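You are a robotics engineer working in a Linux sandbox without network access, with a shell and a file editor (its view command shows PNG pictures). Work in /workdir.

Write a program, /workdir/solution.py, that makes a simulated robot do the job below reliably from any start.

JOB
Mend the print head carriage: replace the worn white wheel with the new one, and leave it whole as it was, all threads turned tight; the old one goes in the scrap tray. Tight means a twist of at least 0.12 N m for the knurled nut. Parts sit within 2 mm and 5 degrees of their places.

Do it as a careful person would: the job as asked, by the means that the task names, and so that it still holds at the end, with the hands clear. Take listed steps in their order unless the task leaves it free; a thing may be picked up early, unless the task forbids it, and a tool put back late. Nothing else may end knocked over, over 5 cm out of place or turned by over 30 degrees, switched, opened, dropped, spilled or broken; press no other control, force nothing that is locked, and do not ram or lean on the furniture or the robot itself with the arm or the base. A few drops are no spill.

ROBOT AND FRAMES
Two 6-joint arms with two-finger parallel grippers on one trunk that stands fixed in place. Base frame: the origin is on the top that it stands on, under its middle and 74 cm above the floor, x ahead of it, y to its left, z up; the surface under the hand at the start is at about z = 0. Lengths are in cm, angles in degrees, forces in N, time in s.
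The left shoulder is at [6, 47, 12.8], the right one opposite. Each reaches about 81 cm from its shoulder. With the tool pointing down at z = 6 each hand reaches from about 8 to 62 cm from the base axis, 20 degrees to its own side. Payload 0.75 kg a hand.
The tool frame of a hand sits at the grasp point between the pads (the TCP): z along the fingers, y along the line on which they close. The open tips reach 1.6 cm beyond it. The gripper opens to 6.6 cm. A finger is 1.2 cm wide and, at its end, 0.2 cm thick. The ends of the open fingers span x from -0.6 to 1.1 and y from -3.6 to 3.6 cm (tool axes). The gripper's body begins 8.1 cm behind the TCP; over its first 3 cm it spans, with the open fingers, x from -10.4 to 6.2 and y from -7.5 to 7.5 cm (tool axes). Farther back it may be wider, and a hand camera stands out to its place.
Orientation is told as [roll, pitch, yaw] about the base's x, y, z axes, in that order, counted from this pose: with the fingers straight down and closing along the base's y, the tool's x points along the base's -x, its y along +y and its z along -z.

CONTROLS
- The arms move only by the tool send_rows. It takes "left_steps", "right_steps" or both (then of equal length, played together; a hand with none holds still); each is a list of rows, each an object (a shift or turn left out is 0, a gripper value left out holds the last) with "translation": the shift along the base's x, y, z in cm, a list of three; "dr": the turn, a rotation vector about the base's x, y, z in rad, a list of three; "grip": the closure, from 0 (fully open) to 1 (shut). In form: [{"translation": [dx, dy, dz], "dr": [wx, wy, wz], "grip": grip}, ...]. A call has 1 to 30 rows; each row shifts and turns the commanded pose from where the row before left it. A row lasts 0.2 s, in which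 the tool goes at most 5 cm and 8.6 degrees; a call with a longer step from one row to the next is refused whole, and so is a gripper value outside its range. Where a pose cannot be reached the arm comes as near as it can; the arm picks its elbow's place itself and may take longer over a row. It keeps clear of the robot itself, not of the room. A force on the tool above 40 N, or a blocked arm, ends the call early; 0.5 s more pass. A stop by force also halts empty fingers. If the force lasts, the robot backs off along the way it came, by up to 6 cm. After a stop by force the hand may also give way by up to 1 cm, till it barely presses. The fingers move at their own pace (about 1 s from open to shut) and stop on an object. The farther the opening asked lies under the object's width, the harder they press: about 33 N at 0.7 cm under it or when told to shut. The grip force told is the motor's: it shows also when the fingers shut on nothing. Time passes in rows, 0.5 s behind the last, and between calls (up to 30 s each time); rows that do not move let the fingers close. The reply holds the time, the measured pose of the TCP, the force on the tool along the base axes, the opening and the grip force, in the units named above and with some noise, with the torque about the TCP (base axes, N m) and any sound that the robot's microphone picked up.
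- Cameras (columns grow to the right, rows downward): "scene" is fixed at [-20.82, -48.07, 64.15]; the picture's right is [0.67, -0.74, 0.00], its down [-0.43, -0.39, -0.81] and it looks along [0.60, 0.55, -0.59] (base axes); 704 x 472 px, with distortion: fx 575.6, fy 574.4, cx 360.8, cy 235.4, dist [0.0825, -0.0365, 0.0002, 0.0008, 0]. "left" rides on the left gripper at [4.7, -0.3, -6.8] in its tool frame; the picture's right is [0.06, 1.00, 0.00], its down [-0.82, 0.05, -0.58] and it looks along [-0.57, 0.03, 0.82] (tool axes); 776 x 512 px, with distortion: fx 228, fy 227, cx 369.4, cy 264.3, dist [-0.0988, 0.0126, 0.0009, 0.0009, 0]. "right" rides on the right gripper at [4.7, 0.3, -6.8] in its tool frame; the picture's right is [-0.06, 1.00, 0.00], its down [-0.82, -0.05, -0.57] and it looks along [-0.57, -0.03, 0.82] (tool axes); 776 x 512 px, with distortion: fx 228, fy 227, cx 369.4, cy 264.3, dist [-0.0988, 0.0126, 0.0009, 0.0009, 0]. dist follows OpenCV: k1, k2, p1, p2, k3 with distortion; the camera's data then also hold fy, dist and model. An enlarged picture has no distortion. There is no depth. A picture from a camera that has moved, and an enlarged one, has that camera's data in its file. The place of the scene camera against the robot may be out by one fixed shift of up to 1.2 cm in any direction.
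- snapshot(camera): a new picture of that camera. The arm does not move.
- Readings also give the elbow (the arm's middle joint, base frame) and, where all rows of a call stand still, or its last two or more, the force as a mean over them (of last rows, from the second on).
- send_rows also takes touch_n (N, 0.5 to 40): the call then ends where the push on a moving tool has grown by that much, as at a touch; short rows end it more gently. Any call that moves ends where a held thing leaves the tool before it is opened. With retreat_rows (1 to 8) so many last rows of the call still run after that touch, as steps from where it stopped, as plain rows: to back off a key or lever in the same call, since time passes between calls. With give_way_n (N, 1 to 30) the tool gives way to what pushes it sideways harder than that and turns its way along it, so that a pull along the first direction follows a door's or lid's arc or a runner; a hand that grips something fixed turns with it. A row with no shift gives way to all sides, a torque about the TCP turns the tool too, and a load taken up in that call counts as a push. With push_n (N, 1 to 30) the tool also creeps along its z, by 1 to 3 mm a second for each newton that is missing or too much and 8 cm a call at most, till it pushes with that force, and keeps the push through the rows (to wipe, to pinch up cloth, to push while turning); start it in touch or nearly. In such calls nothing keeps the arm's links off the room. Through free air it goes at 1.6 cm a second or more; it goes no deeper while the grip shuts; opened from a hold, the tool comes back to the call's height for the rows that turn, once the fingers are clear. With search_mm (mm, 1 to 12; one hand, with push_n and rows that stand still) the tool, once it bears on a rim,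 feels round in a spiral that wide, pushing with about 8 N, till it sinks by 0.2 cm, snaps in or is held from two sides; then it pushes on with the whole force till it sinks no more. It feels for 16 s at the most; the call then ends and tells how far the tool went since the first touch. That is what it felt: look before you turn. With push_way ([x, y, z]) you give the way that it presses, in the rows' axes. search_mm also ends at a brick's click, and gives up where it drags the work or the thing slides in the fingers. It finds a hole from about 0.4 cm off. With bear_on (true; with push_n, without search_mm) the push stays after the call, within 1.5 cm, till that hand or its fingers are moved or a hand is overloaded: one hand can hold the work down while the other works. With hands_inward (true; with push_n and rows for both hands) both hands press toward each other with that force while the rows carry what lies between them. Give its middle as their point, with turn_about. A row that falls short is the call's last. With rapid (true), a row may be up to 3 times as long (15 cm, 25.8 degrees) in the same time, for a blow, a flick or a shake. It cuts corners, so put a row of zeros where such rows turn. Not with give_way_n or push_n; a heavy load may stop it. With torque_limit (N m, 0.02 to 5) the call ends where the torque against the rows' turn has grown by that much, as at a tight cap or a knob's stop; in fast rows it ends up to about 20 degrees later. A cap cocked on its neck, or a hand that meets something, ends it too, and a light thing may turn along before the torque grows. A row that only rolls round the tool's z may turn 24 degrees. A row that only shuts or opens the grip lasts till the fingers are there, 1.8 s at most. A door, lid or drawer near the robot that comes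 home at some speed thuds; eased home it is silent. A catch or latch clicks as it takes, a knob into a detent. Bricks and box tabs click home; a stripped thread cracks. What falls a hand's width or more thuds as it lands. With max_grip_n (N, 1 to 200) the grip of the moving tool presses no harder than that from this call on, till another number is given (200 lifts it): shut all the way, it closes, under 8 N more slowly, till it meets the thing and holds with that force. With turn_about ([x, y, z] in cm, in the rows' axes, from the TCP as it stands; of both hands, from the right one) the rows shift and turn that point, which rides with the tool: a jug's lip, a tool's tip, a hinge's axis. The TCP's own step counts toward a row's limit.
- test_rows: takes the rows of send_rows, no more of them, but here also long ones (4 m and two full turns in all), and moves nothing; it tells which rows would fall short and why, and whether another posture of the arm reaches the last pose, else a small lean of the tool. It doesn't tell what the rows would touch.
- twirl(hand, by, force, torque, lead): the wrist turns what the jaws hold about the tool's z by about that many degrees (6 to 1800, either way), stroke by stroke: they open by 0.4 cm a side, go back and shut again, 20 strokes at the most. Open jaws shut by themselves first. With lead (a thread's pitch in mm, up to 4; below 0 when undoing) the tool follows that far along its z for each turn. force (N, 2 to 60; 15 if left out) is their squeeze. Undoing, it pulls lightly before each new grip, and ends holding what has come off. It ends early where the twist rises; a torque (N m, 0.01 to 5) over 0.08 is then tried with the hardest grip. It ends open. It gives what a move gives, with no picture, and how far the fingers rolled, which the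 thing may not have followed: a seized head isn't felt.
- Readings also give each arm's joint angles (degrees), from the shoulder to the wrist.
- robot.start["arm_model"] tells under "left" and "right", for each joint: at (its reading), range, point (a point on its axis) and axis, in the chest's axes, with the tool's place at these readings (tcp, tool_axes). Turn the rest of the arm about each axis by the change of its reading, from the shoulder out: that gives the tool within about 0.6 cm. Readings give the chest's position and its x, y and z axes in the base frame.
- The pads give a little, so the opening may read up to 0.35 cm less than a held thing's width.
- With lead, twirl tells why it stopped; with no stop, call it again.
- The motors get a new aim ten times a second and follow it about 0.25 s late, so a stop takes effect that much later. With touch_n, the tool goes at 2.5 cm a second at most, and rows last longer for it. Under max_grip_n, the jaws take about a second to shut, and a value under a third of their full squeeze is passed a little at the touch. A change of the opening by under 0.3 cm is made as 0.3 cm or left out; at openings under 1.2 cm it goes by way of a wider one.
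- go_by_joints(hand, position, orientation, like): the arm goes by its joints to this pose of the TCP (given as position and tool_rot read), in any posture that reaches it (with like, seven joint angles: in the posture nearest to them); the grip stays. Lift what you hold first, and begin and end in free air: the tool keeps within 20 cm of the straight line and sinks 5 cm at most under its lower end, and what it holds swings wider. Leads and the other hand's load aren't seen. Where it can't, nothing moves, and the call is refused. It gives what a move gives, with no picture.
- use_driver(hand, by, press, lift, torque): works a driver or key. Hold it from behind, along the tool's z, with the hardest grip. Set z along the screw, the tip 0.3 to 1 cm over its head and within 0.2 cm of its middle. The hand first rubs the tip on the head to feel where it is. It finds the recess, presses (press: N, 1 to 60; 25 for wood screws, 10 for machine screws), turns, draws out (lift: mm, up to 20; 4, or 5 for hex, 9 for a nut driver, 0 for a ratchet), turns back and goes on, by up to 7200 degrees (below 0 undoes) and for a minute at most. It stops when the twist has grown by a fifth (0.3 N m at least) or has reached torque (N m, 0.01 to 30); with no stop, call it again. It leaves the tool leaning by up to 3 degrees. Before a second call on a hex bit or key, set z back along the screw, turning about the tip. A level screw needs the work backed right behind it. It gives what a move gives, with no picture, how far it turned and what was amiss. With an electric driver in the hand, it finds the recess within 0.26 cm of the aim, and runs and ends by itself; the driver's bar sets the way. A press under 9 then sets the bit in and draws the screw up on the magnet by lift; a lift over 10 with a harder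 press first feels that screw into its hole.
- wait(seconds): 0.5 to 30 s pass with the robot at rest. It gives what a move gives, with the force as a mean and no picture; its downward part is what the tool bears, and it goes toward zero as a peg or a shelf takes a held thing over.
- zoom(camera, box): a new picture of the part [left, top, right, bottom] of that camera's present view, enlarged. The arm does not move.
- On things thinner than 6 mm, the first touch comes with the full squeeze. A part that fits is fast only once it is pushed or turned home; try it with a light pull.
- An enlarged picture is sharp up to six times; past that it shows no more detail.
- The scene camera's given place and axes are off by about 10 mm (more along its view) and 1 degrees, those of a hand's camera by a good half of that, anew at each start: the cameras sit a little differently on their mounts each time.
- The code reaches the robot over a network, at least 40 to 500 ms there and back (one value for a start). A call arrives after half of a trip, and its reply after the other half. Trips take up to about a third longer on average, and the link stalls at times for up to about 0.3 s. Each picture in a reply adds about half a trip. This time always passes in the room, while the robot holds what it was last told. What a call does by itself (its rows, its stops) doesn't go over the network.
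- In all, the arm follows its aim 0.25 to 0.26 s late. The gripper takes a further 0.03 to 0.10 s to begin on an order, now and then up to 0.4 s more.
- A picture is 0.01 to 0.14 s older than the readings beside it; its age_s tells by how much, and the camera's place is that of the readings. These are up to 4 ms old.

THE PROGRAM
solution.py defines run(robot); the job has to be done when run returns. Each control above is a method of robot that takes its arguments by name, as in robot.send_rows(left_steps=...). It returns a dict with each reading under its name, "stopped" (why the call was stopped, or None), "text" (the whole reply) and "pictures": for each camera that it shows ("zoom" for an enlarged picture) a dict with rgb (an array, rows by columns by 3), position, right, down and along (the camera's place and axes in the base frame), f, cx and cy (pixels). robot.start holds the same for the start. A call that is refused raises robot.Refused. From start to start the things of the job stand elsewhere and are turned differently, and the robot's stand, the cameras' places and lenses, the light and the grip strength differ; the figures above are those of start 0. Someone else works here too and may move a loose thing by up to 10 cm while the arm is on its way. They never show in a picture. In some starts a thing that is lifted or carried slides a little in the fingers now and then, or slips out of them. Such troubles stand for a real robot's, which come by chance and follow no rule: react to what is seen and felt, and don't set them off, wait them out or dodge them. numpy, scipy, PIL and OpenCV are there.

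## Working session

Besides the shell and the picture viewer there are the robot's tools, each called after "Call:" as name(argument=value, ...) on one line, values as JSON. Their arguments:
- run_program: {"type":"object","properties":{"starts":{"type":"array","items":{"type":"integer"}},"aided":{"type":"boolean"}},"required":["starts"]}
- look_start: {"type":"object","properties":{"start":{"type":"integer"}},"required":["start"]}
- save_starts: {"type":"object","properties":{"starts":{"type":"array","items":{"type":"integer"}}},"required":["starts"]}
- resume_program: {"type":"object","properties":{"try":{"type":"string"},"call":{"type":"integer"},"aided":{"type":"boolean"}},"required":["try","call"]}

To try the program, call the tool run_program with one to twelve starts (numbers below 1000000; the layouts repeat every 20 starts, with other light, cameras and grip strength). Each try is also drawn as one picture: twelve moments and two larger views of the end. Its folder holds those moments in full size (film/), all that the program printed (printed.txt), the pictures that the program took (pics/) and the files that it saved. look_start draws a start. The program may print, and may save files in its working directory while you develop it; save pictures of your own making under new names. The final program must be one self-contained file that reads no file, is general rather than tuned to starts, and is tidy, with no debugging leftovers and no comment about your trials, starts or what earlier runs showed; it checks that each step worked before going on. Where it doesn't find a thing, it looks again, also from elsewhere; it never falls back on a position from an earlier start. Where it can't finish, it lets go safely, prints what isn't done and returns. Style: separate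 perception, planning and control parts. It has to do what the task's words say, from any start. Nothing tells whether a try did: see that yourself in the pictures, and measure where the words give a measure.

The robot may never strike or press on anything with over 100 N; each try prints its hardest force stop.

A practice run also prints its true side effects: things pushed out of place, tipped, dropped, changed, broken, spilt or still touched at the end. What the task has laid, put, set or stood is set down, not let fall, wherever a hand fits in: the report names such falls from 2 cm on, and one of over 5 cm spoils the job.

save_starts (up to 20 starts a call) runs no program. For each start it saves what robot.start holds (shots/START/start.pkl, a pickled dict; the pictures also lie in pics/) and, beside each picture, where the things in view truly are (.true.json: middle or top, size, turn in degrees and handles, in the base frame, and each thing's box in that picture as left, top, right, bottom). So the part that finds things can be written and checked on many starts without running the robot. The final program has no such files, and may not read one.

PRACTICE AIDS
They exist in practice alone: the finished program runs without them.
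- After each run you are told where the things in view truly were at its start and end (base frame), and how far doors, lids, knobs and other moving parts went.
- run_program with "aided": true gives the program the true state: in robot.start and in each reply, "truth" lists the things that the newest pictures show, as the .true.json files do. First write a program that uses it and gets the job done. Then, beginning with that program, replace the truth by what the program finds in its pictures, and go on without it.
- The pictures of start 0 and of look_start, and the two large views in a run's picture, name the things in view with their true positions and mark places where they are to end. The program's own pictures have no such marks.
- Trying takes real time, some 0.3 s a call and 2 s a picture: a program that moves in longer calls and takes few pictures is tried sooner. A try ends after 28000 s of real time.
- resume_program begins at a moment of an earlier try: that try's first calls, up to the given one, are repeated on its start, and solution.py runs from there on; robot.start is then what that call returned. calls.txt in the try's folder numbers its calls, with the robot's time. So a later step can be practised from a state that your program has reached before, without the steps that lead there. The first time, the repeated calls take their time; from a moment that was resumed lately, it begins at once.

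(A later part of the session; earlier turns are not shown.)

Call:
run_program(starts=[204613,718354,461975,839216,352097,987438,173579,526800,640161,295722,805343,438964])

```text
start 204613: the program ran to its end; ended at 1160 s after 857 calls; force stops 0; side effects: none; picture: runs/039_start204613/film.png
truly, at the start (base frame, cm): wheel middle [14.2, -10.4, 0.5], turned 144.0 degrees; wheel middle [32.0, -2.4, 6.0], turned -90.0 degrees; wheel middle [32.0, -7.6, 6.0], turned -90.0 degrees; wheel brace middle [29.0, -5.0, 7.4], turned -90.0 degrees; knurled nut middle [26.0, -5.0, 9.1], turned -90.0 degrees; knurled nut middle [32.0, -2.4, 9.1], turned -90.0 degrees; knurled nut middle [32.0, -7.6, 9.1], turned -90.0 degrees; worn white wheel middle [26.0, -5.0, 6.0], turned -90.0 degrees; scrap top [30.0, 12.0, 0.4], turned -90.0 degrees; scrap tray middle [30.0, 12.0, 1.1], turned -90.0 degrees; spare print head middle [29.0, -5.0, 5.3], turned -90.0 degrees; carriage leaflet middle [55.6, 4.1, 13.3], turned -77.0 degrees; double gear middle [26.0, -41.0, 1.2], turned -90.0 degrees; motor pinion middle [34.0, -42.0, 0.7], turned -90.0 degrees; belt pulley middle [41.5, -42.5, 0.7], turned -90.0 degrees; double gear middle [26.0, -50.0, 1.2], turned -90.0 degrees
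truly, at the end (base frame, cm): wheel middle [26.0, -5.0, 6.0], turned 62.0 degrees; wheel middle [32.0, -2.4, 6.0], turned -90.0 degrees; wheel middle [32.0, -7.6, 6.0], turned -90.0 degrees; wheel brace middle [29.0, -5.0, 7.4], turned -91.0 degrees; knurled nut middle [26.0, -5.0, 9.1], turned 74.0 degrees; knurled nut middle [32.0, -2.4, 9.1], turned 76.0 degrees; knurled nut middle [32.0, -7.6, 9.1], turned 73.0 degrees; worn white wheel middle [30.3, 12.8, 0.9], turned -42.0 degrees; scrap top [30.1, 12.3, 0.4], turned -90.0 degrees; double gear middle [26.0, -41.0, 1.2], turned -90.0 degrees; double gear middle [26.0, -50.0, 1.2], turned -90.0 degrees; motor pinion middle [34.0, -42.0, 0.7], turned -90.0 degrees; motor shaft middle [27.5, -61.4, 6.9], turned to -0.0 degrees (shut 0.0, open 360.0); output gear middle [35.0, -50.0, 2.0], turned -90.0 degrees; scrap tray middle [30.1, 12.3, 1.1], turned -90.0 degrees; belt pulley middle [41.5, -42.5, 0.7], turned -90.0 degrees
truly, parts that move: motor shaft turns from 0 (shut) to 360 (open) degrees: -0 at the start, -0 to -0 on the way, -0 at the end
Trouble (pick up the new wheel): the new wheel has moved
The wheel is replaced and the nuts are tight.

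start 718354: the program ran to its end; ended at 1403 s after 822 calls; force stops 0; side effects: none; picture: runs/039_start718354/film.png
truly, at the start (base frame, cm): wheel middle [19.4, -11.9, 0.5], turned -49.0 degrees; wheel middle [32.0, -2.4, 6.0], turned -90.0 degrees; wheel middle [32.0, -7.6, 6.0], turned -90.0 degrees; wheel brace middle [29.0, -5.0, 7.4], turned -90.0 degrees; knurled nut middle [26.0, -5.0, 9.1], turned -90.0 degrees; knurled nut middle [32.0, -2.4, 9.1], turned -90.0 degrees; knurled nut middle [32.0, -7.6, 9.1], turned -90.0 degrees; worn white wheel middle [26.0, -5.0, 6.0], turned -90.0 degrees; scrap top [30.0, 12.0, 0.4], turned -90.0 degrees; scrap tray middle [30.0, 12.0, 1.1], turned -90.0 degrees; carriage leaflet middle [54.9, 7.9, 13.3], turned -94.0 degrees; spare print head middle [29.0, -5.0, 5.3], turned -90.0 degrees; motor pinion middle [34.0, -42.0, 0.7], turned -90.0 degrees; double gear middle [26.0, -41.0, 1.2], turned -90.0 degrees; belt pulley middle [41.5, -42.5, 0.7], turned -90.0 degrees; output gear middle [35.0, -50.0, 2.0], turned -90.0 degrees
truly, at the end (base frame, cm): wheel middle [26.0, -4.9, 6.0], turned -96.0 degrees; wheel middle [32.0, -2.4, 6.0], turned -89.0 degrees; wheel middle [31.9, -7.6, 6.0], turned -90.0 degrees; wheel brace middle [29.0, -5.0, 7.4], turned -91.0 degrees; knurled nut middle [26.0, -5.0, 9.1], turned 74.0 degrees; knurled nut middle [32.0, -2.4, 9.1], turned 134.0 degrees; knurled nut middle [32.0, -7.6, 9.1], turned 75.0 degrees; worn white wheel middle [30.6, 12.7, 0.9], turned -43.0 degrees; scrap top [30.3, 11.8, 0.4], turned -90.0 degrees; double gear middle [26.0, -41.0, 1.2], turned -90.0 degrees; double gear middle [26.0, -50.0, 1.2], turned -90.0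 degrees; motor pinion middle [34.0, -42.0, 0.7], turned -90.0 degrees; motor shaft middle [27.5, -61.4, 6.9], turned to -0.0 degrees (shut 0.0, open 360.0); output gear middle [35.0, -50.0, 2.0], turned -90.0 degrees; belt pulley middle [41.5, -42.5, 0.7], turned -90.0 degrees; scrap tray middle [30.3, 11.8, 1.1], turned -90.0 degrees
truly, parts that move: motor shaft turns from 0 (shut) to 360 (open) degrees: -0 at the start, -0 to -0 on the way, -0 at the end
The wheel is replaced and the nuts are tight.

start 461975: the program ran to its end; ended at 1180 s after 843 calls; force stops 0; side effects: none; picture: runs/039_start461975/film.png
truly, at the start (base frame, cm): wheel middle [11.2, 10.0, 0.5], turned -44.0 degrees; wheel middle [27.0, 7.6, 6.0], turned -90.0 degrees; wheel middle [27.0, 2.4, 6.0], turned -90.0 degrees; wheel brace middle [24.0, 5.0, 7.4], turned -90.0 degrees; knurled nut middle [21.0, 5.0, 9.1], turned -90.0 degrees; knurled nut middle [27.0, 7.6, 9.1], turned -90.0 degrees; knurled nut middle [27.0, 2.4, 9.1], turned -90.0 degrees; worn white wheel middle [21.0, 5.0, 6.0], turned -90.0 degrees; scrap top [25.0, 22.0, 0.4], turned -90.0 degrees; spare print head middle [24.0, 5.0, 5.3], turned -90.0 degrees; carriage leaflet middle [49.5, 1.6, 13.3], turned -99.0 degrees; scrap tray middle [25.0, 22.0, 1.1], turned -90.0 degrees; double gear middle [21.0, -31.0, 1.2], turned -90.0 degrees; motor pinion middle [29.0, -32.0, 0.7], turned -90.0 degrees; belt pulley middle [36.5, -32.5, 0.7], turned -90.0 degrees
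truly, at the end (base frame, cm): wheel middle [21.0, 5.0, 6.0], turned -103.0 degrees; wheel middle [27.0, 7.6, 6.0], turned -91.0 degrees; wheel middle [26.9, 2.4, 6.0], turned -91.0 degrees; wheel brace middle [24.0, 5.0, 7.4], turned -90.0 degrees; knurled nut middle [21.0, 5.0, 9.1], turned -116.0 degrees; knurled nut middle [27.0, 7.6, 9.1], turned -148.0 degrees; knurled nut middle [27.0, 2.4, 9.1], turned 75.0 degrees; worn white wheel middle [25.1, 21.8, 0.9], turned -74.0 degrees; scrap top [25.0, 22.0, 0.4], turned -90.0 degrees; motor shaft middle [22.5, -51.4, 6.9], turned to -0.0 degrees (shut 0.0, open 360.0); double gear middle [21.0, -40.0, 1.2], turned -90.0 degrees; double gear middle [21.0, -31.0, 1.2], turned -90.0 degrees; motor pinion middle [29.0, -32.0, 0.7], turned -90.0 degrees; output gear middle [30.0, -40.0, 2.0], turned -90.0 degrees; scrap tray middle [25.0, 22.0, 1.1], turned -90.0 degrees; gearbox frame middle [22.5, -57.0, 6.1], turned -90.0 degrees
truly, parts that move: motor shaft turns from 0 (shut) to 360 (open) degrees: -0 at the start, -0 to -0 on the way, -0 at the end
Trouble (pick up the new wheel): the new wheel has moved
The wheel is replaced and the nuts are tight.

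start 839216: the program ran to its end; ended at 1380 s after 858 calls; force stops 0; side effects: none; picture: runs/039_start839216/film.png
truly, at the start (base frame, cm): wheel middle [28.4, -11.6, 0.5], turned 102.0 degrees; wheel middle [32.0, 2.6, 6.0], turned -90.0 degrees; wheel middle [32.0, -2.6, 6.0], turned -90.0 degrees; wheel brace middle [29.0, 0.0, 7.4], turned -90.0 degrees; knurled nut middle [26.0, 0.0, 9.1], turned -90.0 degrees; knurled nut middle [32.0, 2.6, 9.1], turned -90.0 degrees; knurled nut middle [32.0, -2.6, 9.1], turned -90.0 degrees; worn white wheel middle [26.0, 0.0, 6.0], turned -90.0 degrees; scrap top [33.3, 12.0, 0.4], turned 81.0 degrees; scrap tray middle [33.3, 12.0, 1.1], turned 81.0 degrees; spare print head middle [29.0, 0.0, 5.3], turned -90.0 degrees; carriage leaflet middle [55.4, 1.0, 13.3], turned -97.0 degrees; double gear middle [26.0, -36.0, 1.2], turned -90.0 degrees; motor pinion middle [34.0, -37.0, 0.7], turned -90.0 degrees; belt pulley middle [41.5, -37.5, 0.7], turned -90.0 degrees; output gear middle [35.0, -45.0, 2.0], turned -90.0 degrees
truly, at the end (base frame, cm): wheel middle [26.0, 0.0, 6.0], turned 27.0 degrees; wheel middle [32.0, 2.6, 6.0], turned -89.0 degrees; wheel middle [32.0, -2.6, 6.0], turned -91.0 degrees; wheel brace middle [29.0, 0.0, 7.4], turned -91.0 degrees; knurled nut middle [26.0, 0.0, 9.1], turned 88.0 degrees; knurled nut middle [32.0, 2.6, 9.1], turned 90.0 degrees; knurled nut middle [32.0, -2.6, 9.1], turned 74.0 degrees; worn white wheel middle [33.4, 11.9, 0.9], turned -10.0 degrees; scrap top [33.3, 12.0, 0.4], turned 81.0 degrees; double gear middle [26.0, -36.0, 1.2], turned -90.0 degrees; double gear middle [26.0, -45.0, 1.2], turned -90.0 degrees; motor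 shaft middle [27.5, -56.4, 6.9], turned to -0.0 degrees (shut 0.0, open 360.0); motor pinion middle [34.0, -37.0, 0.7], turned -90.0 degrees; output gear middle [35.0, -45.0, 2.0], turned -90.0 degrees; belt pulley middle [41.5, -37.5, 0.7], turned -90.0 degrees; gearbox frame middle [27.5, -62.0, 6.1], turned -90.0 degrees
truly, parts that move: motor shaft turns from 0 (shut) to 360 (open) degrees: -0 at the start, -0 to -0 on the way, -0 at the end
The wheel is replaced and the nuts are tight.

start 352097: the program ran to its end; ended at 1134 s after 844 calls; force stops 0; side effects: none; picture: runs/039_start352097/film.png
truly, at the start (base frame, cm): wheel middle [25.4, -28.5, 0.5], turned -93.0 degrees; wheel middle [32.0, -7.4, 6.0], turned -90.0 degrees; wheel middle [32.0, -12.6, 6.0], turned -90.0 degrees; wheel brace middle [29.0, -10.0, 7.4], turned -90.0 degrees; knurled nut middle [26.0, -10.0, 9.1], turned -90.0 degrees; knurled nut middle [32.0, -7.4, 9.1], turned -90.0 degrees; knurled nut middle [32.0, -12.6, 9.1], turned -90.0 degrees; worn white wheel middle [26.0, -10.0, 6.0], turned -90.0 degrees; scrap top [30.0, 7.0, 0.4], turned -90.0 degrees; spare print head middle [29.0, -10.0, 5.3], turned -90.0 degrees; scrap tray middle [30.0, 7.0, 1.1], turned -90.0 degrees; carriage leaflet middle [52.2, -0.6, 13.3], turned -108.0 degrees; double gear middle [26.0, -46.0, 1.2], turned -90.0 degrees; motor pinion middle [34.0, -47.0, 0.7], turned -90.0 degrees; belt pulley middle [41.5, -47.5, 0.7], turned -90.0 degrees; double gear middle [26.0, -55.0, 1.2], turned -90.0 degrees
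truly, at the end (base frame, cm): wheel middle [26.0, -10.0, 6.0], turned 88.0 degrees; wheel middle [32.0, -7.4, 6.0], turned -88.0 degrees; wheel middle [32.0, -12.6, 6.0], turned -90.0 degrees; wheel brace middle [29.0, -10.0, 7.4], turned -91.0 degrees; knurled nut middle [26.0, -10.0, 9.1], turned 74.0 degrees; knurled nut middle [32.0, -7.4, 9.1], turned 58.0 degrees; knurled nut middle [32.0, -12.6, 9.1], turned 59.0 degrees; worn white wheel middle [30.0, 7.3, 0.9], turned 119.0 degrees; scrap top [30.0, 7.0, 0.4], turned -90.0 degrees; double gear middle [26.0, -46.0, 1.2], turned -90.0 degrees; motor pinion middle [34.0, -47.0, 0.7], turned -90.0 degrees; double gear middle [26.0, -55.0, 1.2], turned -90.0 degrees; spare print head middle [29.0, -10.0, 5.3], turned -91.0 degrees; output gear middle [35.0, -55.0, 2.0], turned -90.0 degrees; motor shaft middle [27.5, -66.4, 6.9], turned to -0.0 degrees (shut 0.0, open 360.0); belt pulley middle [41.5, -47.5, 0.7], turned -90.0 degrees
truly, parts that move: motor shaft turns from 0 (shut) to 360 (open) degrees: -0 at the start, -0 to -0 on the way, -0 at the end
The wheel is replaced and the nuts are tight.

start 987438: the program ran to its end; ended at 1133 s after 849 calls; force stops 0; side effects: none; picture: runs/039_start987438/film.png
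truly, at the start (base frame, cm): wheel middle [35.6, -5.4, 0.5], turned 149.0 degrees; wheel middle [32.0, 7.6, 6.0], turned -90.0 degrees; wheel middle [32.0, 2.4, 6.0], turned -90.0 degrees; wheel brace middle [29.0, 5.0, 7.4], turned -90.0 degrees; knurled nut middle [26.0, 5.0, 9.1], turned -90.0 degrees; knurled nut middle [32.0, 7.6, 9.1], turned -90.0 degrees; knurled nut middle [32.0, 2.4, 9.1], turned -90.0 degrees; worn white wheel middle [26.0, 5.0, 6.0], turned -90.0 degrees; scrap top [30.0, 22.0, 0.4], turned -90.0 degrees; spare print head middle [29.0, 5.0, 5.3], turned -90.0 degrees; scrap tray middle [30.0, 22.0, 1.1], turned -90.0 degrees; carriage leaflet middle [57.2, -4.4, 13.3], turned -98.0 degrees; motor pinion middle [34.0, -32.0, 0.7], turned -90.0 degrees; double gear middle [26.0, -31.0, 1.2], turned -90.0 degrees; belt pulley middle [41.5, -32.5, 0.7], turned -90.0 degrees; output gear middle [35.0, -40.0, 2.0], turned -90.0 degrees
truly, at the end (base frame, cm): wheel middle [26.0, 5.0, 6.0], turned 72.0 degrees; wheel middle [32.0, 7.6, 6.0], turned -91.0 degrees; wheel middle [31.9, 2.4, 6.0], turned -91.0 degrees; wheel brace middle [29.0, 5.0, 7.4], turned -91.0 degrees; knurled nut middle [26.0, 5.0, 9.1], turned -77.0 degrees; knurled nut middle [32.0, 7.6, 9.1], turned 43.0 degrees; knurled nut middle [32.0, 2.4, 9.1], turned 75.0 degrees; worn white wheel middle [30.3, 21.8, 0.9], turned -77.0 degrees; scrap top [30.0, 22.0, 0.4], turned -90.0 degrees; motor shaft middle [27.5, -51.4, 6.9], turned to -0.0 degrees (shut 0.0, open 360.0); double gear middle [26.0, -31.0, 1.2], turned -90.0 degrees; double gear middle [26.0, -40.0, 1.2], turned -90.0 degrees; motor pinion middle [34.0, -32.0, 0.7], turned -90.0 degrees; output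 gear middle [35.0, -40.0, 2.0], turned -90.0 degrees; scrap tray middle [30.0, 22.0, 1.1], turned -90.0 degrees; gearbox frame middle [27.5, -57.0, 6.1], turned -90.0 degrees
truly, parts that move: motor shaft turns from 0 (shut) to 360 (open) degrees: -0 at the start, -0 to -0 on the way, -0 at the end
The wheel is replaced and the nuts are tight.

start 173579: the program ran to its end; ended at 1121 s after 846 calls; force stops 0; side effects: none; picture: runs/039_start173579/film.png
truly, at the start (base frame, cm): wheel middle [35.3, -15.4, 0.5], turned -83.0 degrees; wheel middle [27.0, 2.6, 6.0], turned -90.0 degrees; wheel middle [27.0, -2.6, 6.0], turned -90.0 degrees; wheel brace middle [24.0, 0.0, 7.4], turned -90.0 degrees; knurled nut middle [21.0, 0.0, 9.1], turned -90.0 degrees; knurled nut middle [27.0, 2.6, 9.1], turned -90.0 degrees; knurled nut middle [27.0, -2.6, 9.1], turned -90.0 degrees; worn white wheel middle [21.0, 0.0, 6.0], turned -90.0 degrees; scrap top [33.1, 10.5, 0.4], turned -6.0 degrees; scrap tray middle [33.1, 10.5, 1.1], turned -6.0 degrees; spare print head middle [24.0, 0.0, 5.3], turned -90.0 degrees; carriage leaflet middle [52.5, -10.9, 13.3], turned -95.0 degrees; motor pinion middle [29.0, -37.0, 0.7], turned -90.0 degrees; belt pulley middle [36.5, -37.5, 0.7], turned -90.0 degrees; double gear middle [21.0, -36.0, 1.2], turned -90.0 degrees; output gear middle [30.0, -45.0, 2.0], turned -90.0 degrees
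truly, at the end (base frame, cm): wheel middle [21.0, 0.0, 6.0], turned -163.0 degrees; wheel middle [27.0, 2.6, 6.0], turned -91.0 degrees; wheel middle [27.0, -2.6, 6.0], turned -92.0 degrees; wheel brace middle [24.0, 0.0, 7.4], turned -91.0 degrees; knurled nut middle [21.0, 0.0, 9.1], turned -93.0 degrees; knurled nut middle [27.0, 2.6, 9.1], turned 101.0 degrees; knurled nut middle [27.0, -2.6, 9.1], turned 56.0 degrees; worn white wheel middle [32.5, 10.4, 0.9], turned -7.0 degrees; scrap top [32.5, 10.5, 0.4], turned -6.0 degrees; double gear middle [21.0, -36.0, 1.2], turned -90.0 degrees; double gear middle [21.0, -45.0, 1.2], turned -90.0 degrees; motor pinion middle [29.0, -37.0, 0.7], turned -90.0 degrees; motor shaft middle [22.5, -56.4, 6.9], turned to -0.0 degrees (shut 0.0, open 360.0); output gear middle [30.0, -45.0, 2.0], turned -90.0 degrees; belt pulley middle [36.5, -37.5, 0.7], turned -90.0 degrees; ball bearing middle [38.0, -45.5, 0.5], turned -90.0 degrees
truly, parts that move: motor shaft turns from 0 (shut) to 360 (open) degrees: -0 at the start, -0 to -0 on the way, -0 at the end
The wheel is replaced and the nuts are tight.

start 526800: the program ran to its end; ended at 1142 s after 811 calls; force stops 0; side effects: none; picture: runs/039_start526800/film.png
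truly, at the start (base frame, cm): wheel middle [22.4, -24.5, 0.5], turned 137.0 degrees; wheel middle [27.0, -7.4, 6.0], turned -90.0 degrees; wheel middle [27.0, -12.6, 6.0], turned -90.0 degrees; wheel brace middle [24.0, -10.0, 7.4], turned -90.0 degrees; knurled nut middle [21.0, -10.0, 9.1], turned -90.0 degrees; knurled nut middle [27.0, -7.4, 9.1], turned -90.0 degrees; knurled nut middle [27.0, -12.6, 9.1], turned -90.0 degrees; worn white wheel middle [21.0, -10.0, 6.0], turned -90.0 degrees; scrap top [37.1, -7.6, 0.4], turned 36.0 degrees; motor pinion middle [29.0, -47.0, 0.7], turned -90.0 degrees; belt pulley middle [36.5, -47.5, 0.7], turned -90.0 degrees; double gear middle [21.0, -46.0, 1.2], turned -90.0 degrees; output gear middle [30.0, -55.0, 2.0], turned -90.0 degrees; ball bearing middle [38.0, -55.5, 0.5], turned -90.0 degrees; double gear middle [21.0, -55.0, 1.2], turned -90.0 degrees; motor shaft middle [22.5, -66.4, 6.9], turned to -0.0 degrees (shut 0.0, open 360.0)
truly, at the end (base frame, cm): wheel middle [21.0, -10.0, 6.0], turned 166.0 degrees; wheel middle [27.0, -7.4, 6.0], turned -91.0 degrees; wheel middle [27.0, -12.6, 6.0], turned -91.0 degrees; wheel brace middle [24.0, -10.0, 7.4], turned -91.0 degrees; knurled nut middle [21.0, -10.0, 9.1], turned 87.0 degrees; knurled nut middle [27.0, -7.4, 9.1], turned 76.0 degrees; knurled nut middle [27.0, -12.6, 9.1], turned 73.0 degrees; worn white wheel middle [37.2, -7.5, 0.9], turned -172.0 degrees; scrap top [37.1, -7.6, 0.4], turned 36.0 degrees; double gear middle [21.0, -46.0, 1.2], turned -90.0 degrees; motor pinion middle [29.0, -47.0, 0.7], turned -90.0 degrees; double gear middle [21.0, -55.0, 1.2], turned -90.0 degrees; belt pulley middle [36.5, -47.5, 0.7], turned -90.0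 degrees; spare print head middle [24.0, -10.0, 5.3], turned -91.0 degrees; output gear middle [30.0, -55.0, 2.0], turned -90.0 degrees; motor shaft middle [22.5, -66.4, 6.9], turned to -0.0 degrees (shut 0.0, open 360.0)
truly, parts that move: motor shaft turns from 0 (shut) to 360 (open) degrees: -0 at the start, -0 to -0 on the way, -0 at the end
Trouble (pick up the new wheel): the new wheel has moved
The wheel is replaced and the nuts are tight.

start 640161: the program ran to its end; ended at 1125 s after 851 calls; force stops 0; side effects: none; picture: runs/039_start640161/film.png
truly, at the start (base frame, cm): wheel middle [12.6, -15.8, 0.5], turned 82.0 degrees; wheel middle [27.0, 2.6, 6.0], turned -90.0 degrees; wheel middle [27.0, -2.6, 6.0], turned -90.0 degrees; wheel brace middle [24.0, 0.0, 7.4], turned -90.0 degrees; knurled nut middle [21.0, 0.0, 9.1], turned -90.0 degrees; knurled nut middle [27.0, 2.6, 9.1], turned -90.0 degrees; knurled nut middle [27.0, -2.6, 9.1], turned -90.0 degrees; worn white wheel middle [21.0, 0.0, 6.0], turned -90.0 degrees; scrap top [31.0, 11.8, 0.4], turned 10.0 degrees; scrap tray middle [31.0, 11.8, 1.1], turned 10.0 degrees; spare print head middle [24.0, 0.0, 5.3], turned -90.0 degrees; carriage leaflet middle [53.0, -9.3, 13.3], turned -89.0 degrees; motor pinion middle [29.0, -37.0, 0.7], turned -90.0 degrees; belt pulley middle [36.5, -37.5, 0.7], turned -90.0 degrees; double gear middle [21.0, -36.0, 1.2], turned -90.0 degrees; output gear middle [30.0, -45.0, 2.0], turned -90.0 degrees
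truly, at the end (base frame, cm): wheel middle [21.0, 0.0, 6.0], turned 49.0 degrees; wheel middle [27.0, 2.6, 6.0], turned -90.0 degrees; wheel middle [27.0, -2.6, 6.0], turned -91.0 degrees; wheel brace middle [24.0, 0.0, 7.4], turned -90.0 degrees; knurled nut middle [21.0, 0.0, 9.1], turned -92.0 degrees; knurled nut middle [27.0, 2.6, 9.1], turned 103.0 degrees; knurled nut middle [27.0, -2.6, 9.1], turned 88.0 degrees; worn white wheel middle [30.8, 11.4, 0.9], turned -23.0 degrees; scrap top [31.0, 11.8, 0.4], turned 10.0 degrees; double gear middle [21.0, -36.0, 1.2], turned -90.0 degrees; double gear middle [21.0, -45.0, 1.2], turned -90.0 degrees; motor pinion middle [29.0, -37.0, 0.7], turned -90.0 degrees; motor shaft middle [22.5, -56.4, 6.9], turned to -0.0 degrees (shut 0.0, open 360.0); output gear middle [30.0, -45.0, 2.0], turned -90.0 degrees; belt pulley middle [36.5, -37.5, 0.7], turned -90.0 degrees; ball bearing middle [38.0, -45.5, 0.5], turned -90.0 degrees
truly, parts that move: motor shaft turns from 0 (shut) to 360 (open) degrees: -0 at the start, -0 to -0 on the way, -0 at the end
The wheel is replaced and the nuts are tight.

start 295722: the program ran to its end; ended at 1106 s after 817 calls; force stops 0; side effects: none; picture: runs/039_start295722/film.png
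truly, at the start (base frame, cm): wheel middle [14.8, -10.3, 0.5], turned 76.0 degrees; wheel middle [32.0, -2.4, 6.0], turned -90.0 degrees; wheel middle [32.0, -7.6, 6.0], turned -90.0 degrees; wheel brace middle [29.0, -5.0, 7.4], turned -90.0 degrees; knurled nut middle [26.0, -5.0, 9.1], turned -90.0 degrees; knurled nut middle [32.0, -2.4, 9.1], turned -90.0 degrees; knurled nut middle [32.0, -7.6, 9.1], turned -90.0 degrees; worn white wheel middle [26.0, -5.0, 6.0], turned -90.0 degrees; scrap top [30.0, 12.0, 0.4], turned -90.0 degrees; scrap tray middle [30.0, 12.0, 1.1], turned -90.0 degrees; spare print head middle [29.0, -5.0, 5.3], turned -90.0 degrees; belt pulley middle [41.5, -42.5, 0.7], turned -90.0 degrees; motor pinion middle [34.0, -42.0, 0.7], turned -90.0 degrees; carriage leaflet middle [55.2, -11.6, 13.3], turned -106.0 degrees; double gear middle [26.0, -41.0, 1.2], turned -90.0 degrees; output gear middle [35.0, -50.0, 2.0], turned -90.0 degrees
truly, at the end (base frame, cm): wheel middle [26.0, -5.0, 6.0], turned -16.0 degrees; wheel middle [32.0, -2.4, 6.0], turned -91.0 degrees; wheel middle [32.0, -7.6, 6.0], turned -91.0 degrees; wheel brace middle [29.0, -5.0, 7.4], turned -90.0 degrees; knurled nut middle [26.0, -5.0, 9.1], turned 74.0 degrees; knurled nut middle [32.0, -2.4, 9.1], turned 73.0 degrees; knurled nut middle [32.0, -7.6, 9.1], turned 150.0 degrees; worn white wheel middle [31.1, 14.1, 0.9], turned -43.0 degrees; scrap top [30.1, 12.3, 0.4], turned -90.0 degrees; double gear middle [26.0, -41.0, 1.2], turned -90.0 degrees; double gear middle [26.0, -50.0, 1.2], turned -90.0 degrees; motor pinion middle [34.0, -42.0, 0.7], turned -90.0 degrees; output gear middle [35.0, -50.0, 2.0], turned -90.0 degrees; scrap tray middle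 [30.1, 12.3, 1.1], turned -90.0 degrees; belt pulley middle [41.5, -42.5, 0.7], turned -90.0 degrees; gearbox frame middle [27.5, -67.0, 6.1], turned -90.0 degrees
truly, parts that move: motor shaft turns from 0 (shut) to 360 (open) degrees: -0 at the start, -0 to -0 on the way, -0 at the end
The wheel is replaced and the nuts are tight.

start 805343: the program ran to its end; ended at 1176 s after 837 calls; force stops 0; side effects: none; picture: runs/039_start805343/film.png
truly, at the start (base frame, cm): wheel middle [45.9, 5.0, 0.5], turned -32.0 degrees; wheel middle [32.0, 2.6, 6.0], turned -90.0 degrees; wheel middle [32.0, -2.6, 6.0], turned -90.0 degrees; wheel brace middle [29.0, 0.0, 7.4], turned -90.0 degrees; knurled nut middle [26.0, 0.0, 9.1], turned -90.0 degrees; knurled nut middle [32.0, 2.6, 9.1], turned -90.0 degrees; knurled nut middle [32.0, -2.6, 9.1], turned -90.0 degrees; worn white wheel middle [26.0, 0.0, 6.0], turned -90.0 degrees; scrap top [36.7, 11.3, 0.4], turned 177.0 degrees; spare print head middle [29.0, 0.0, 5.3], turned -90.0 degrees; scrap tray middle [36.7, 11.3, 1.1], turned 177.0 degrees; carriage leaflet middle [60.8, -13.3, 13.3], turned -85.0 degrees; motor pinion middle [34.0, -37.0, 0.7], turned -90.0 degrees; double gear middle [26.0, -36.0, 1.2], turned -90.0 degrees; belt pulley middle [41.5, -37.5, 0.7], turned -90.0 degrees; output gear middle [35.0, -45.0, 2.0], turned -90.0 degrees
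truly, at the end (base frame, cm): wheel middle [26.0, 0.1, 6.0], turned 13.0 degrees; wheel middle [31.9, 2.6, 6.0], turned -90.0 degrees; wheel middle [31.9, -2.5, 6.0], turned -90.0 degrees; wheel brace middle [28.9, 0.0, 7.4], turned -90.0 degrees; knurled nut middle [26.0, 0.0, 9.1], turned -16.0 degrees; knurled nut middle [32.0, 2.7, 9.1], turned 119.0 degrees; knurled nut middle [32.0, -2.5, 9.1], turned -110.0 degrees; worn white wheel middle [37.0, 11.3, 0.9], turned -17.0 degrees; scrap top [36.7, 11.3, 0.4], turned 177.0 degrees; double gear middle [26.0, -36.0, 1.2], turned -90.0 degrees; double gear middle [26.0, -45.0, 1.2], turned -90.0 degrees; motor shaft middle [27.5, -56.4, 6.9], turned to -0.0 degrees (shut 0.0, open 360.0); motor pinion middle [34.0, -37.0, 0.7], turned -90.0 degrees; output gear middle [35.0, -45.0, 2.0], turned -90.0 degrees; belt pulley middle [41.5, -37.5, 0.7], turned -90.0 degrees; gearbox frame middle [27.5, -62.0, 6.1], turned -90.0 degrees
truly, parts that move: motor shaft turns from 0 (shut) to 360 (open) degrees: -0 at the start, -0 to -0 on the way, -0 at the end
Trouble (pick up nut 2): nut 2 is not where it was
The wheel is replaced and the nuts are tight.

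start 438964: the program ran to its end; ended at 1287 s after 843 calls; force stops 0; side effects: none; picture: runs/039_start438964/film.png
truly, at the start (base frame, cm): wheel middle [15.4, 23.3, 0.5], turned 14.0 degrees; wheel middle [27.0, 12.6, 6.0], turned -90.0 degrees; wheel middle [27.0, 7.4, 6.0], turned -90.0 degrees; wheel brace middle [24.0, 10.0, 7.4], turned -90.0 degrees; knurled nut middle [21.0, 10.0, 9.1], turned -90.0 degrees; knurled nut middle [27.0, 12.6, 9.1], turned -90.0 degrees; knurled nut middle [27.0, 7.4, 9.1], turned -90.0 degrees; worn white wheel middle [21.0, 10.0, 6.0], turned -90.0 degrees; scrap top [25.0, 27.0, 0.4], turned -90.0 degrees; gearbox bridge middle [36.0, -52.0, 0.5], turned -90.0 degrees; gearbox leaflet middle [56.9, -52.0, 13.3], turned -90.0 degrees; ball bearing middle [38.0, -35.5, 0.5], turned -90.0 degrees; gearbox frame middle [22.5, -52.0, 6.1], turned -90.0 degrees; output gear middle [30.0, -35.0, 2.0], turned -90.0 degrees; belt pulley middle [36.5, -27.5, 0.7], turned -90.0 degrees; double gear middle [21.0, -35.0, 1.2], turned -90.0 degrees
truly, at the end (base frame, cm): wheel middle [21.0, 10.0, 6.0], turned -165.0 degrees; wheel middle [27.0, 12.6, 6.0], turned -91.0 degrees; wheel middle [27.0, 7.4, 6.0], turned -91.0 degrees; wheel brace middle [24.0, 10.0, 7.4], turned -90.0 degrees; knurled nut middle [21.0, 10.0, 9.1], turned -76.0 degrees; knurled nut middle [27.0, 12.6, 9.1], turned 60.0 degrees; knurled nut middle [27.0, 7.4, 9.1], turned 74.0 degrees; worn white wheel middle [25.0, 26.9, 0.9], turned -59.0 degrees; scrap top [25.0, 27.0, 0.4], turned -90.0 degrees; motor shaft middle [22.5, -46.4, 6.9], turned to -0.0 degrees (shut 0.0, open 360.0); double gear middle [21.0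, -35.0, 1.2], turned -90.0 degrees; double gear middle [21.0, -26.0, 1.2], turned -90.0 degrees; scrap tray middle [25.0, 27.0, 1.1], turned -90.0 degrees; gearbox frame middle [22.5, -52.0, 6.1], turned -90.0 degrees; output gear middle [30.0, -35.0, 2.0], turned -90.0 degrees; motor pinion middle [29.0, -27.0, 0.7], turned -90.0 degrees
truly, parts that move: motor shaft turns from 0 (shut) to 360 (open) degrees: -0 at the start, -0 to -0 on the way, -0 at the end
The wheel is replaced and the nuts are tight.
```

View /workdir/runs/039_start295722/film.png

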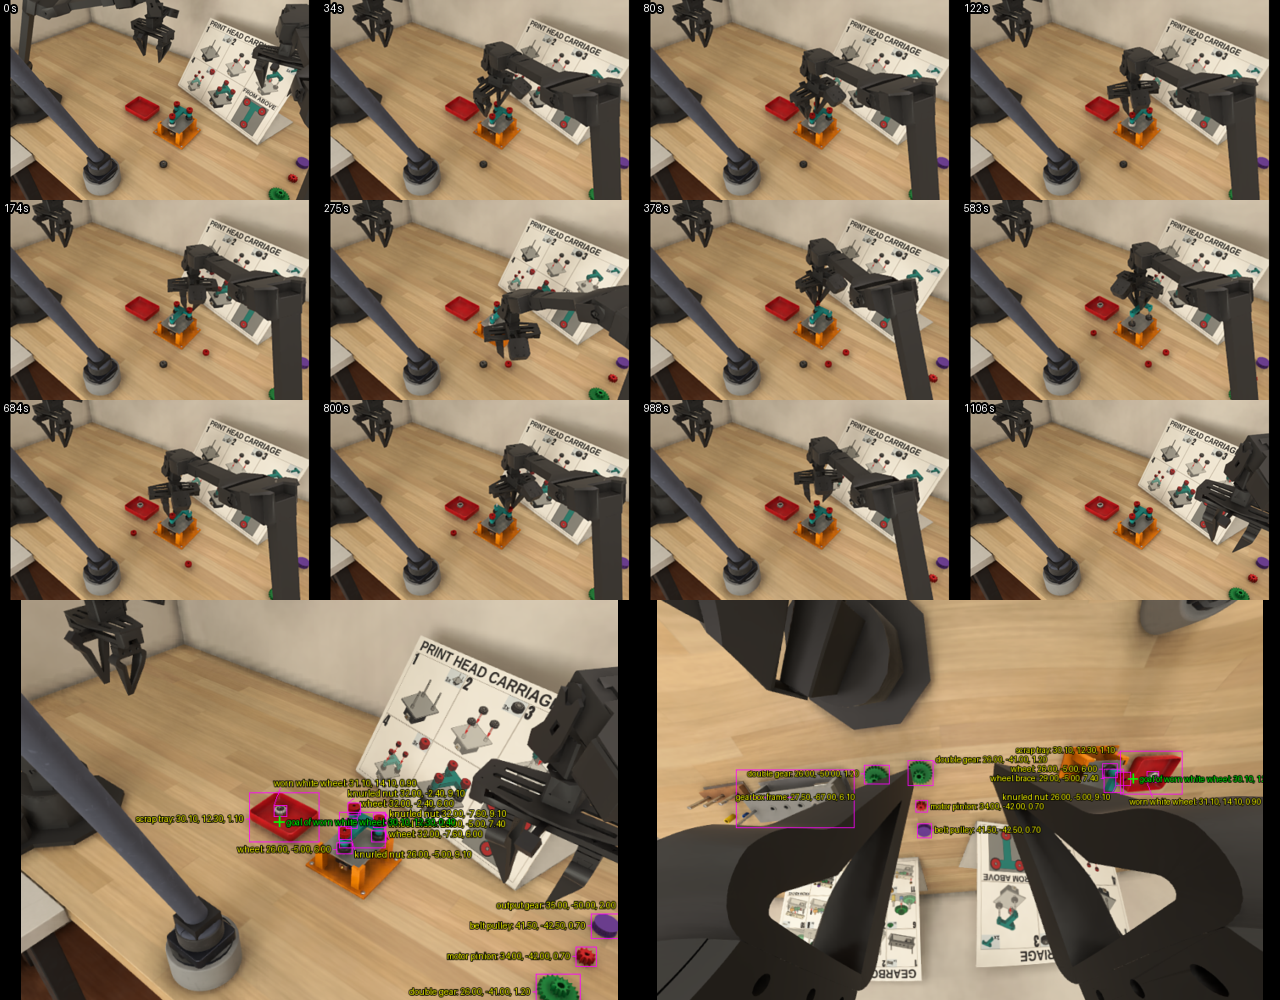

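```bash
cd /workdir && for s in 482902 677210 310741; do sed -n '/=== scrap/,/=== pick up/p' runs/038_start$s/notes.txt | cut -c1-190; done; cat runs/039_start295722/printed.txt
```

```text
358 465s === scrap the worn wheel
360 468s scan [30.5  12.75] tray [30.61 12.6 ]
362 474s scan [30.61 12.6 ] tray [30.42 12.85]
363 474s held the worn wheel 0.85 371 [ 0.8  0.  -1.4  0.2 -0.7  0. ] [0.31 0.   1.59] 0.65
363 474s lay the worn wheel right [30.09 12.86  2.15] 180.00 16.12 room 0.49 spare 1.79
368 482s down [-0.3  2.5  2.6  0.9 -0.2 -0.4] 
372 486s examine the worn wheel 0.96 241 [30.76 13.13  0.57] up 1.00
372 486s === pick up the new wheel
369 474s === scrap the worn wheel
371 476s scan [29.94 11.94] tray [29.79 11.63]
373 480s scan [29.79 11.63] tray [29.64 11.61]
374 480s held the worn wheel 0.89 382 [ 0.3  0.1 -0.9  0.2 -1.7 -0. ] [0.3  0.01 1.7 ] 1.64
374 480s lay the worn wheel right [29.95 11.78  2.4 ] 29.24 17.99 room 0.52 spare 1.77
377 487s down [ 0.4  1.5  0.6  0.6 -0.3  0.3] 
381 490s examine the worn wheel 0.98 239 [29.96 11.9   0.49] up 1.00
381 490s === pick up the new wheel
364 550s === scrap the worn wheel
366 553s scan [31.08 11.55] tray [30.65 11.32]
368 555s scan [30.65 11.32] tray [30.73 11.3 ]
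369 555s held the worn wheel 0.87 370 [-0.6 -0.1 -0.7  0.2 -0.6 -0. ] [ 0.17 -0.01  1.64] 1.13
369 555s lay the worn wheel left [30.82 11.48  2.04] 67.23 1.13 room 1.01 spare 16.33
374 566s down [ 2.  -2.5  2.5 -0.8 -0.3 -0. ] 
378 569s examine the worn wheel 0.93 238 [30.94 10.92  0.76] up 1.00
378 569s === pick up the new wheel
The wheel is replaced and the nuts are tight.
```

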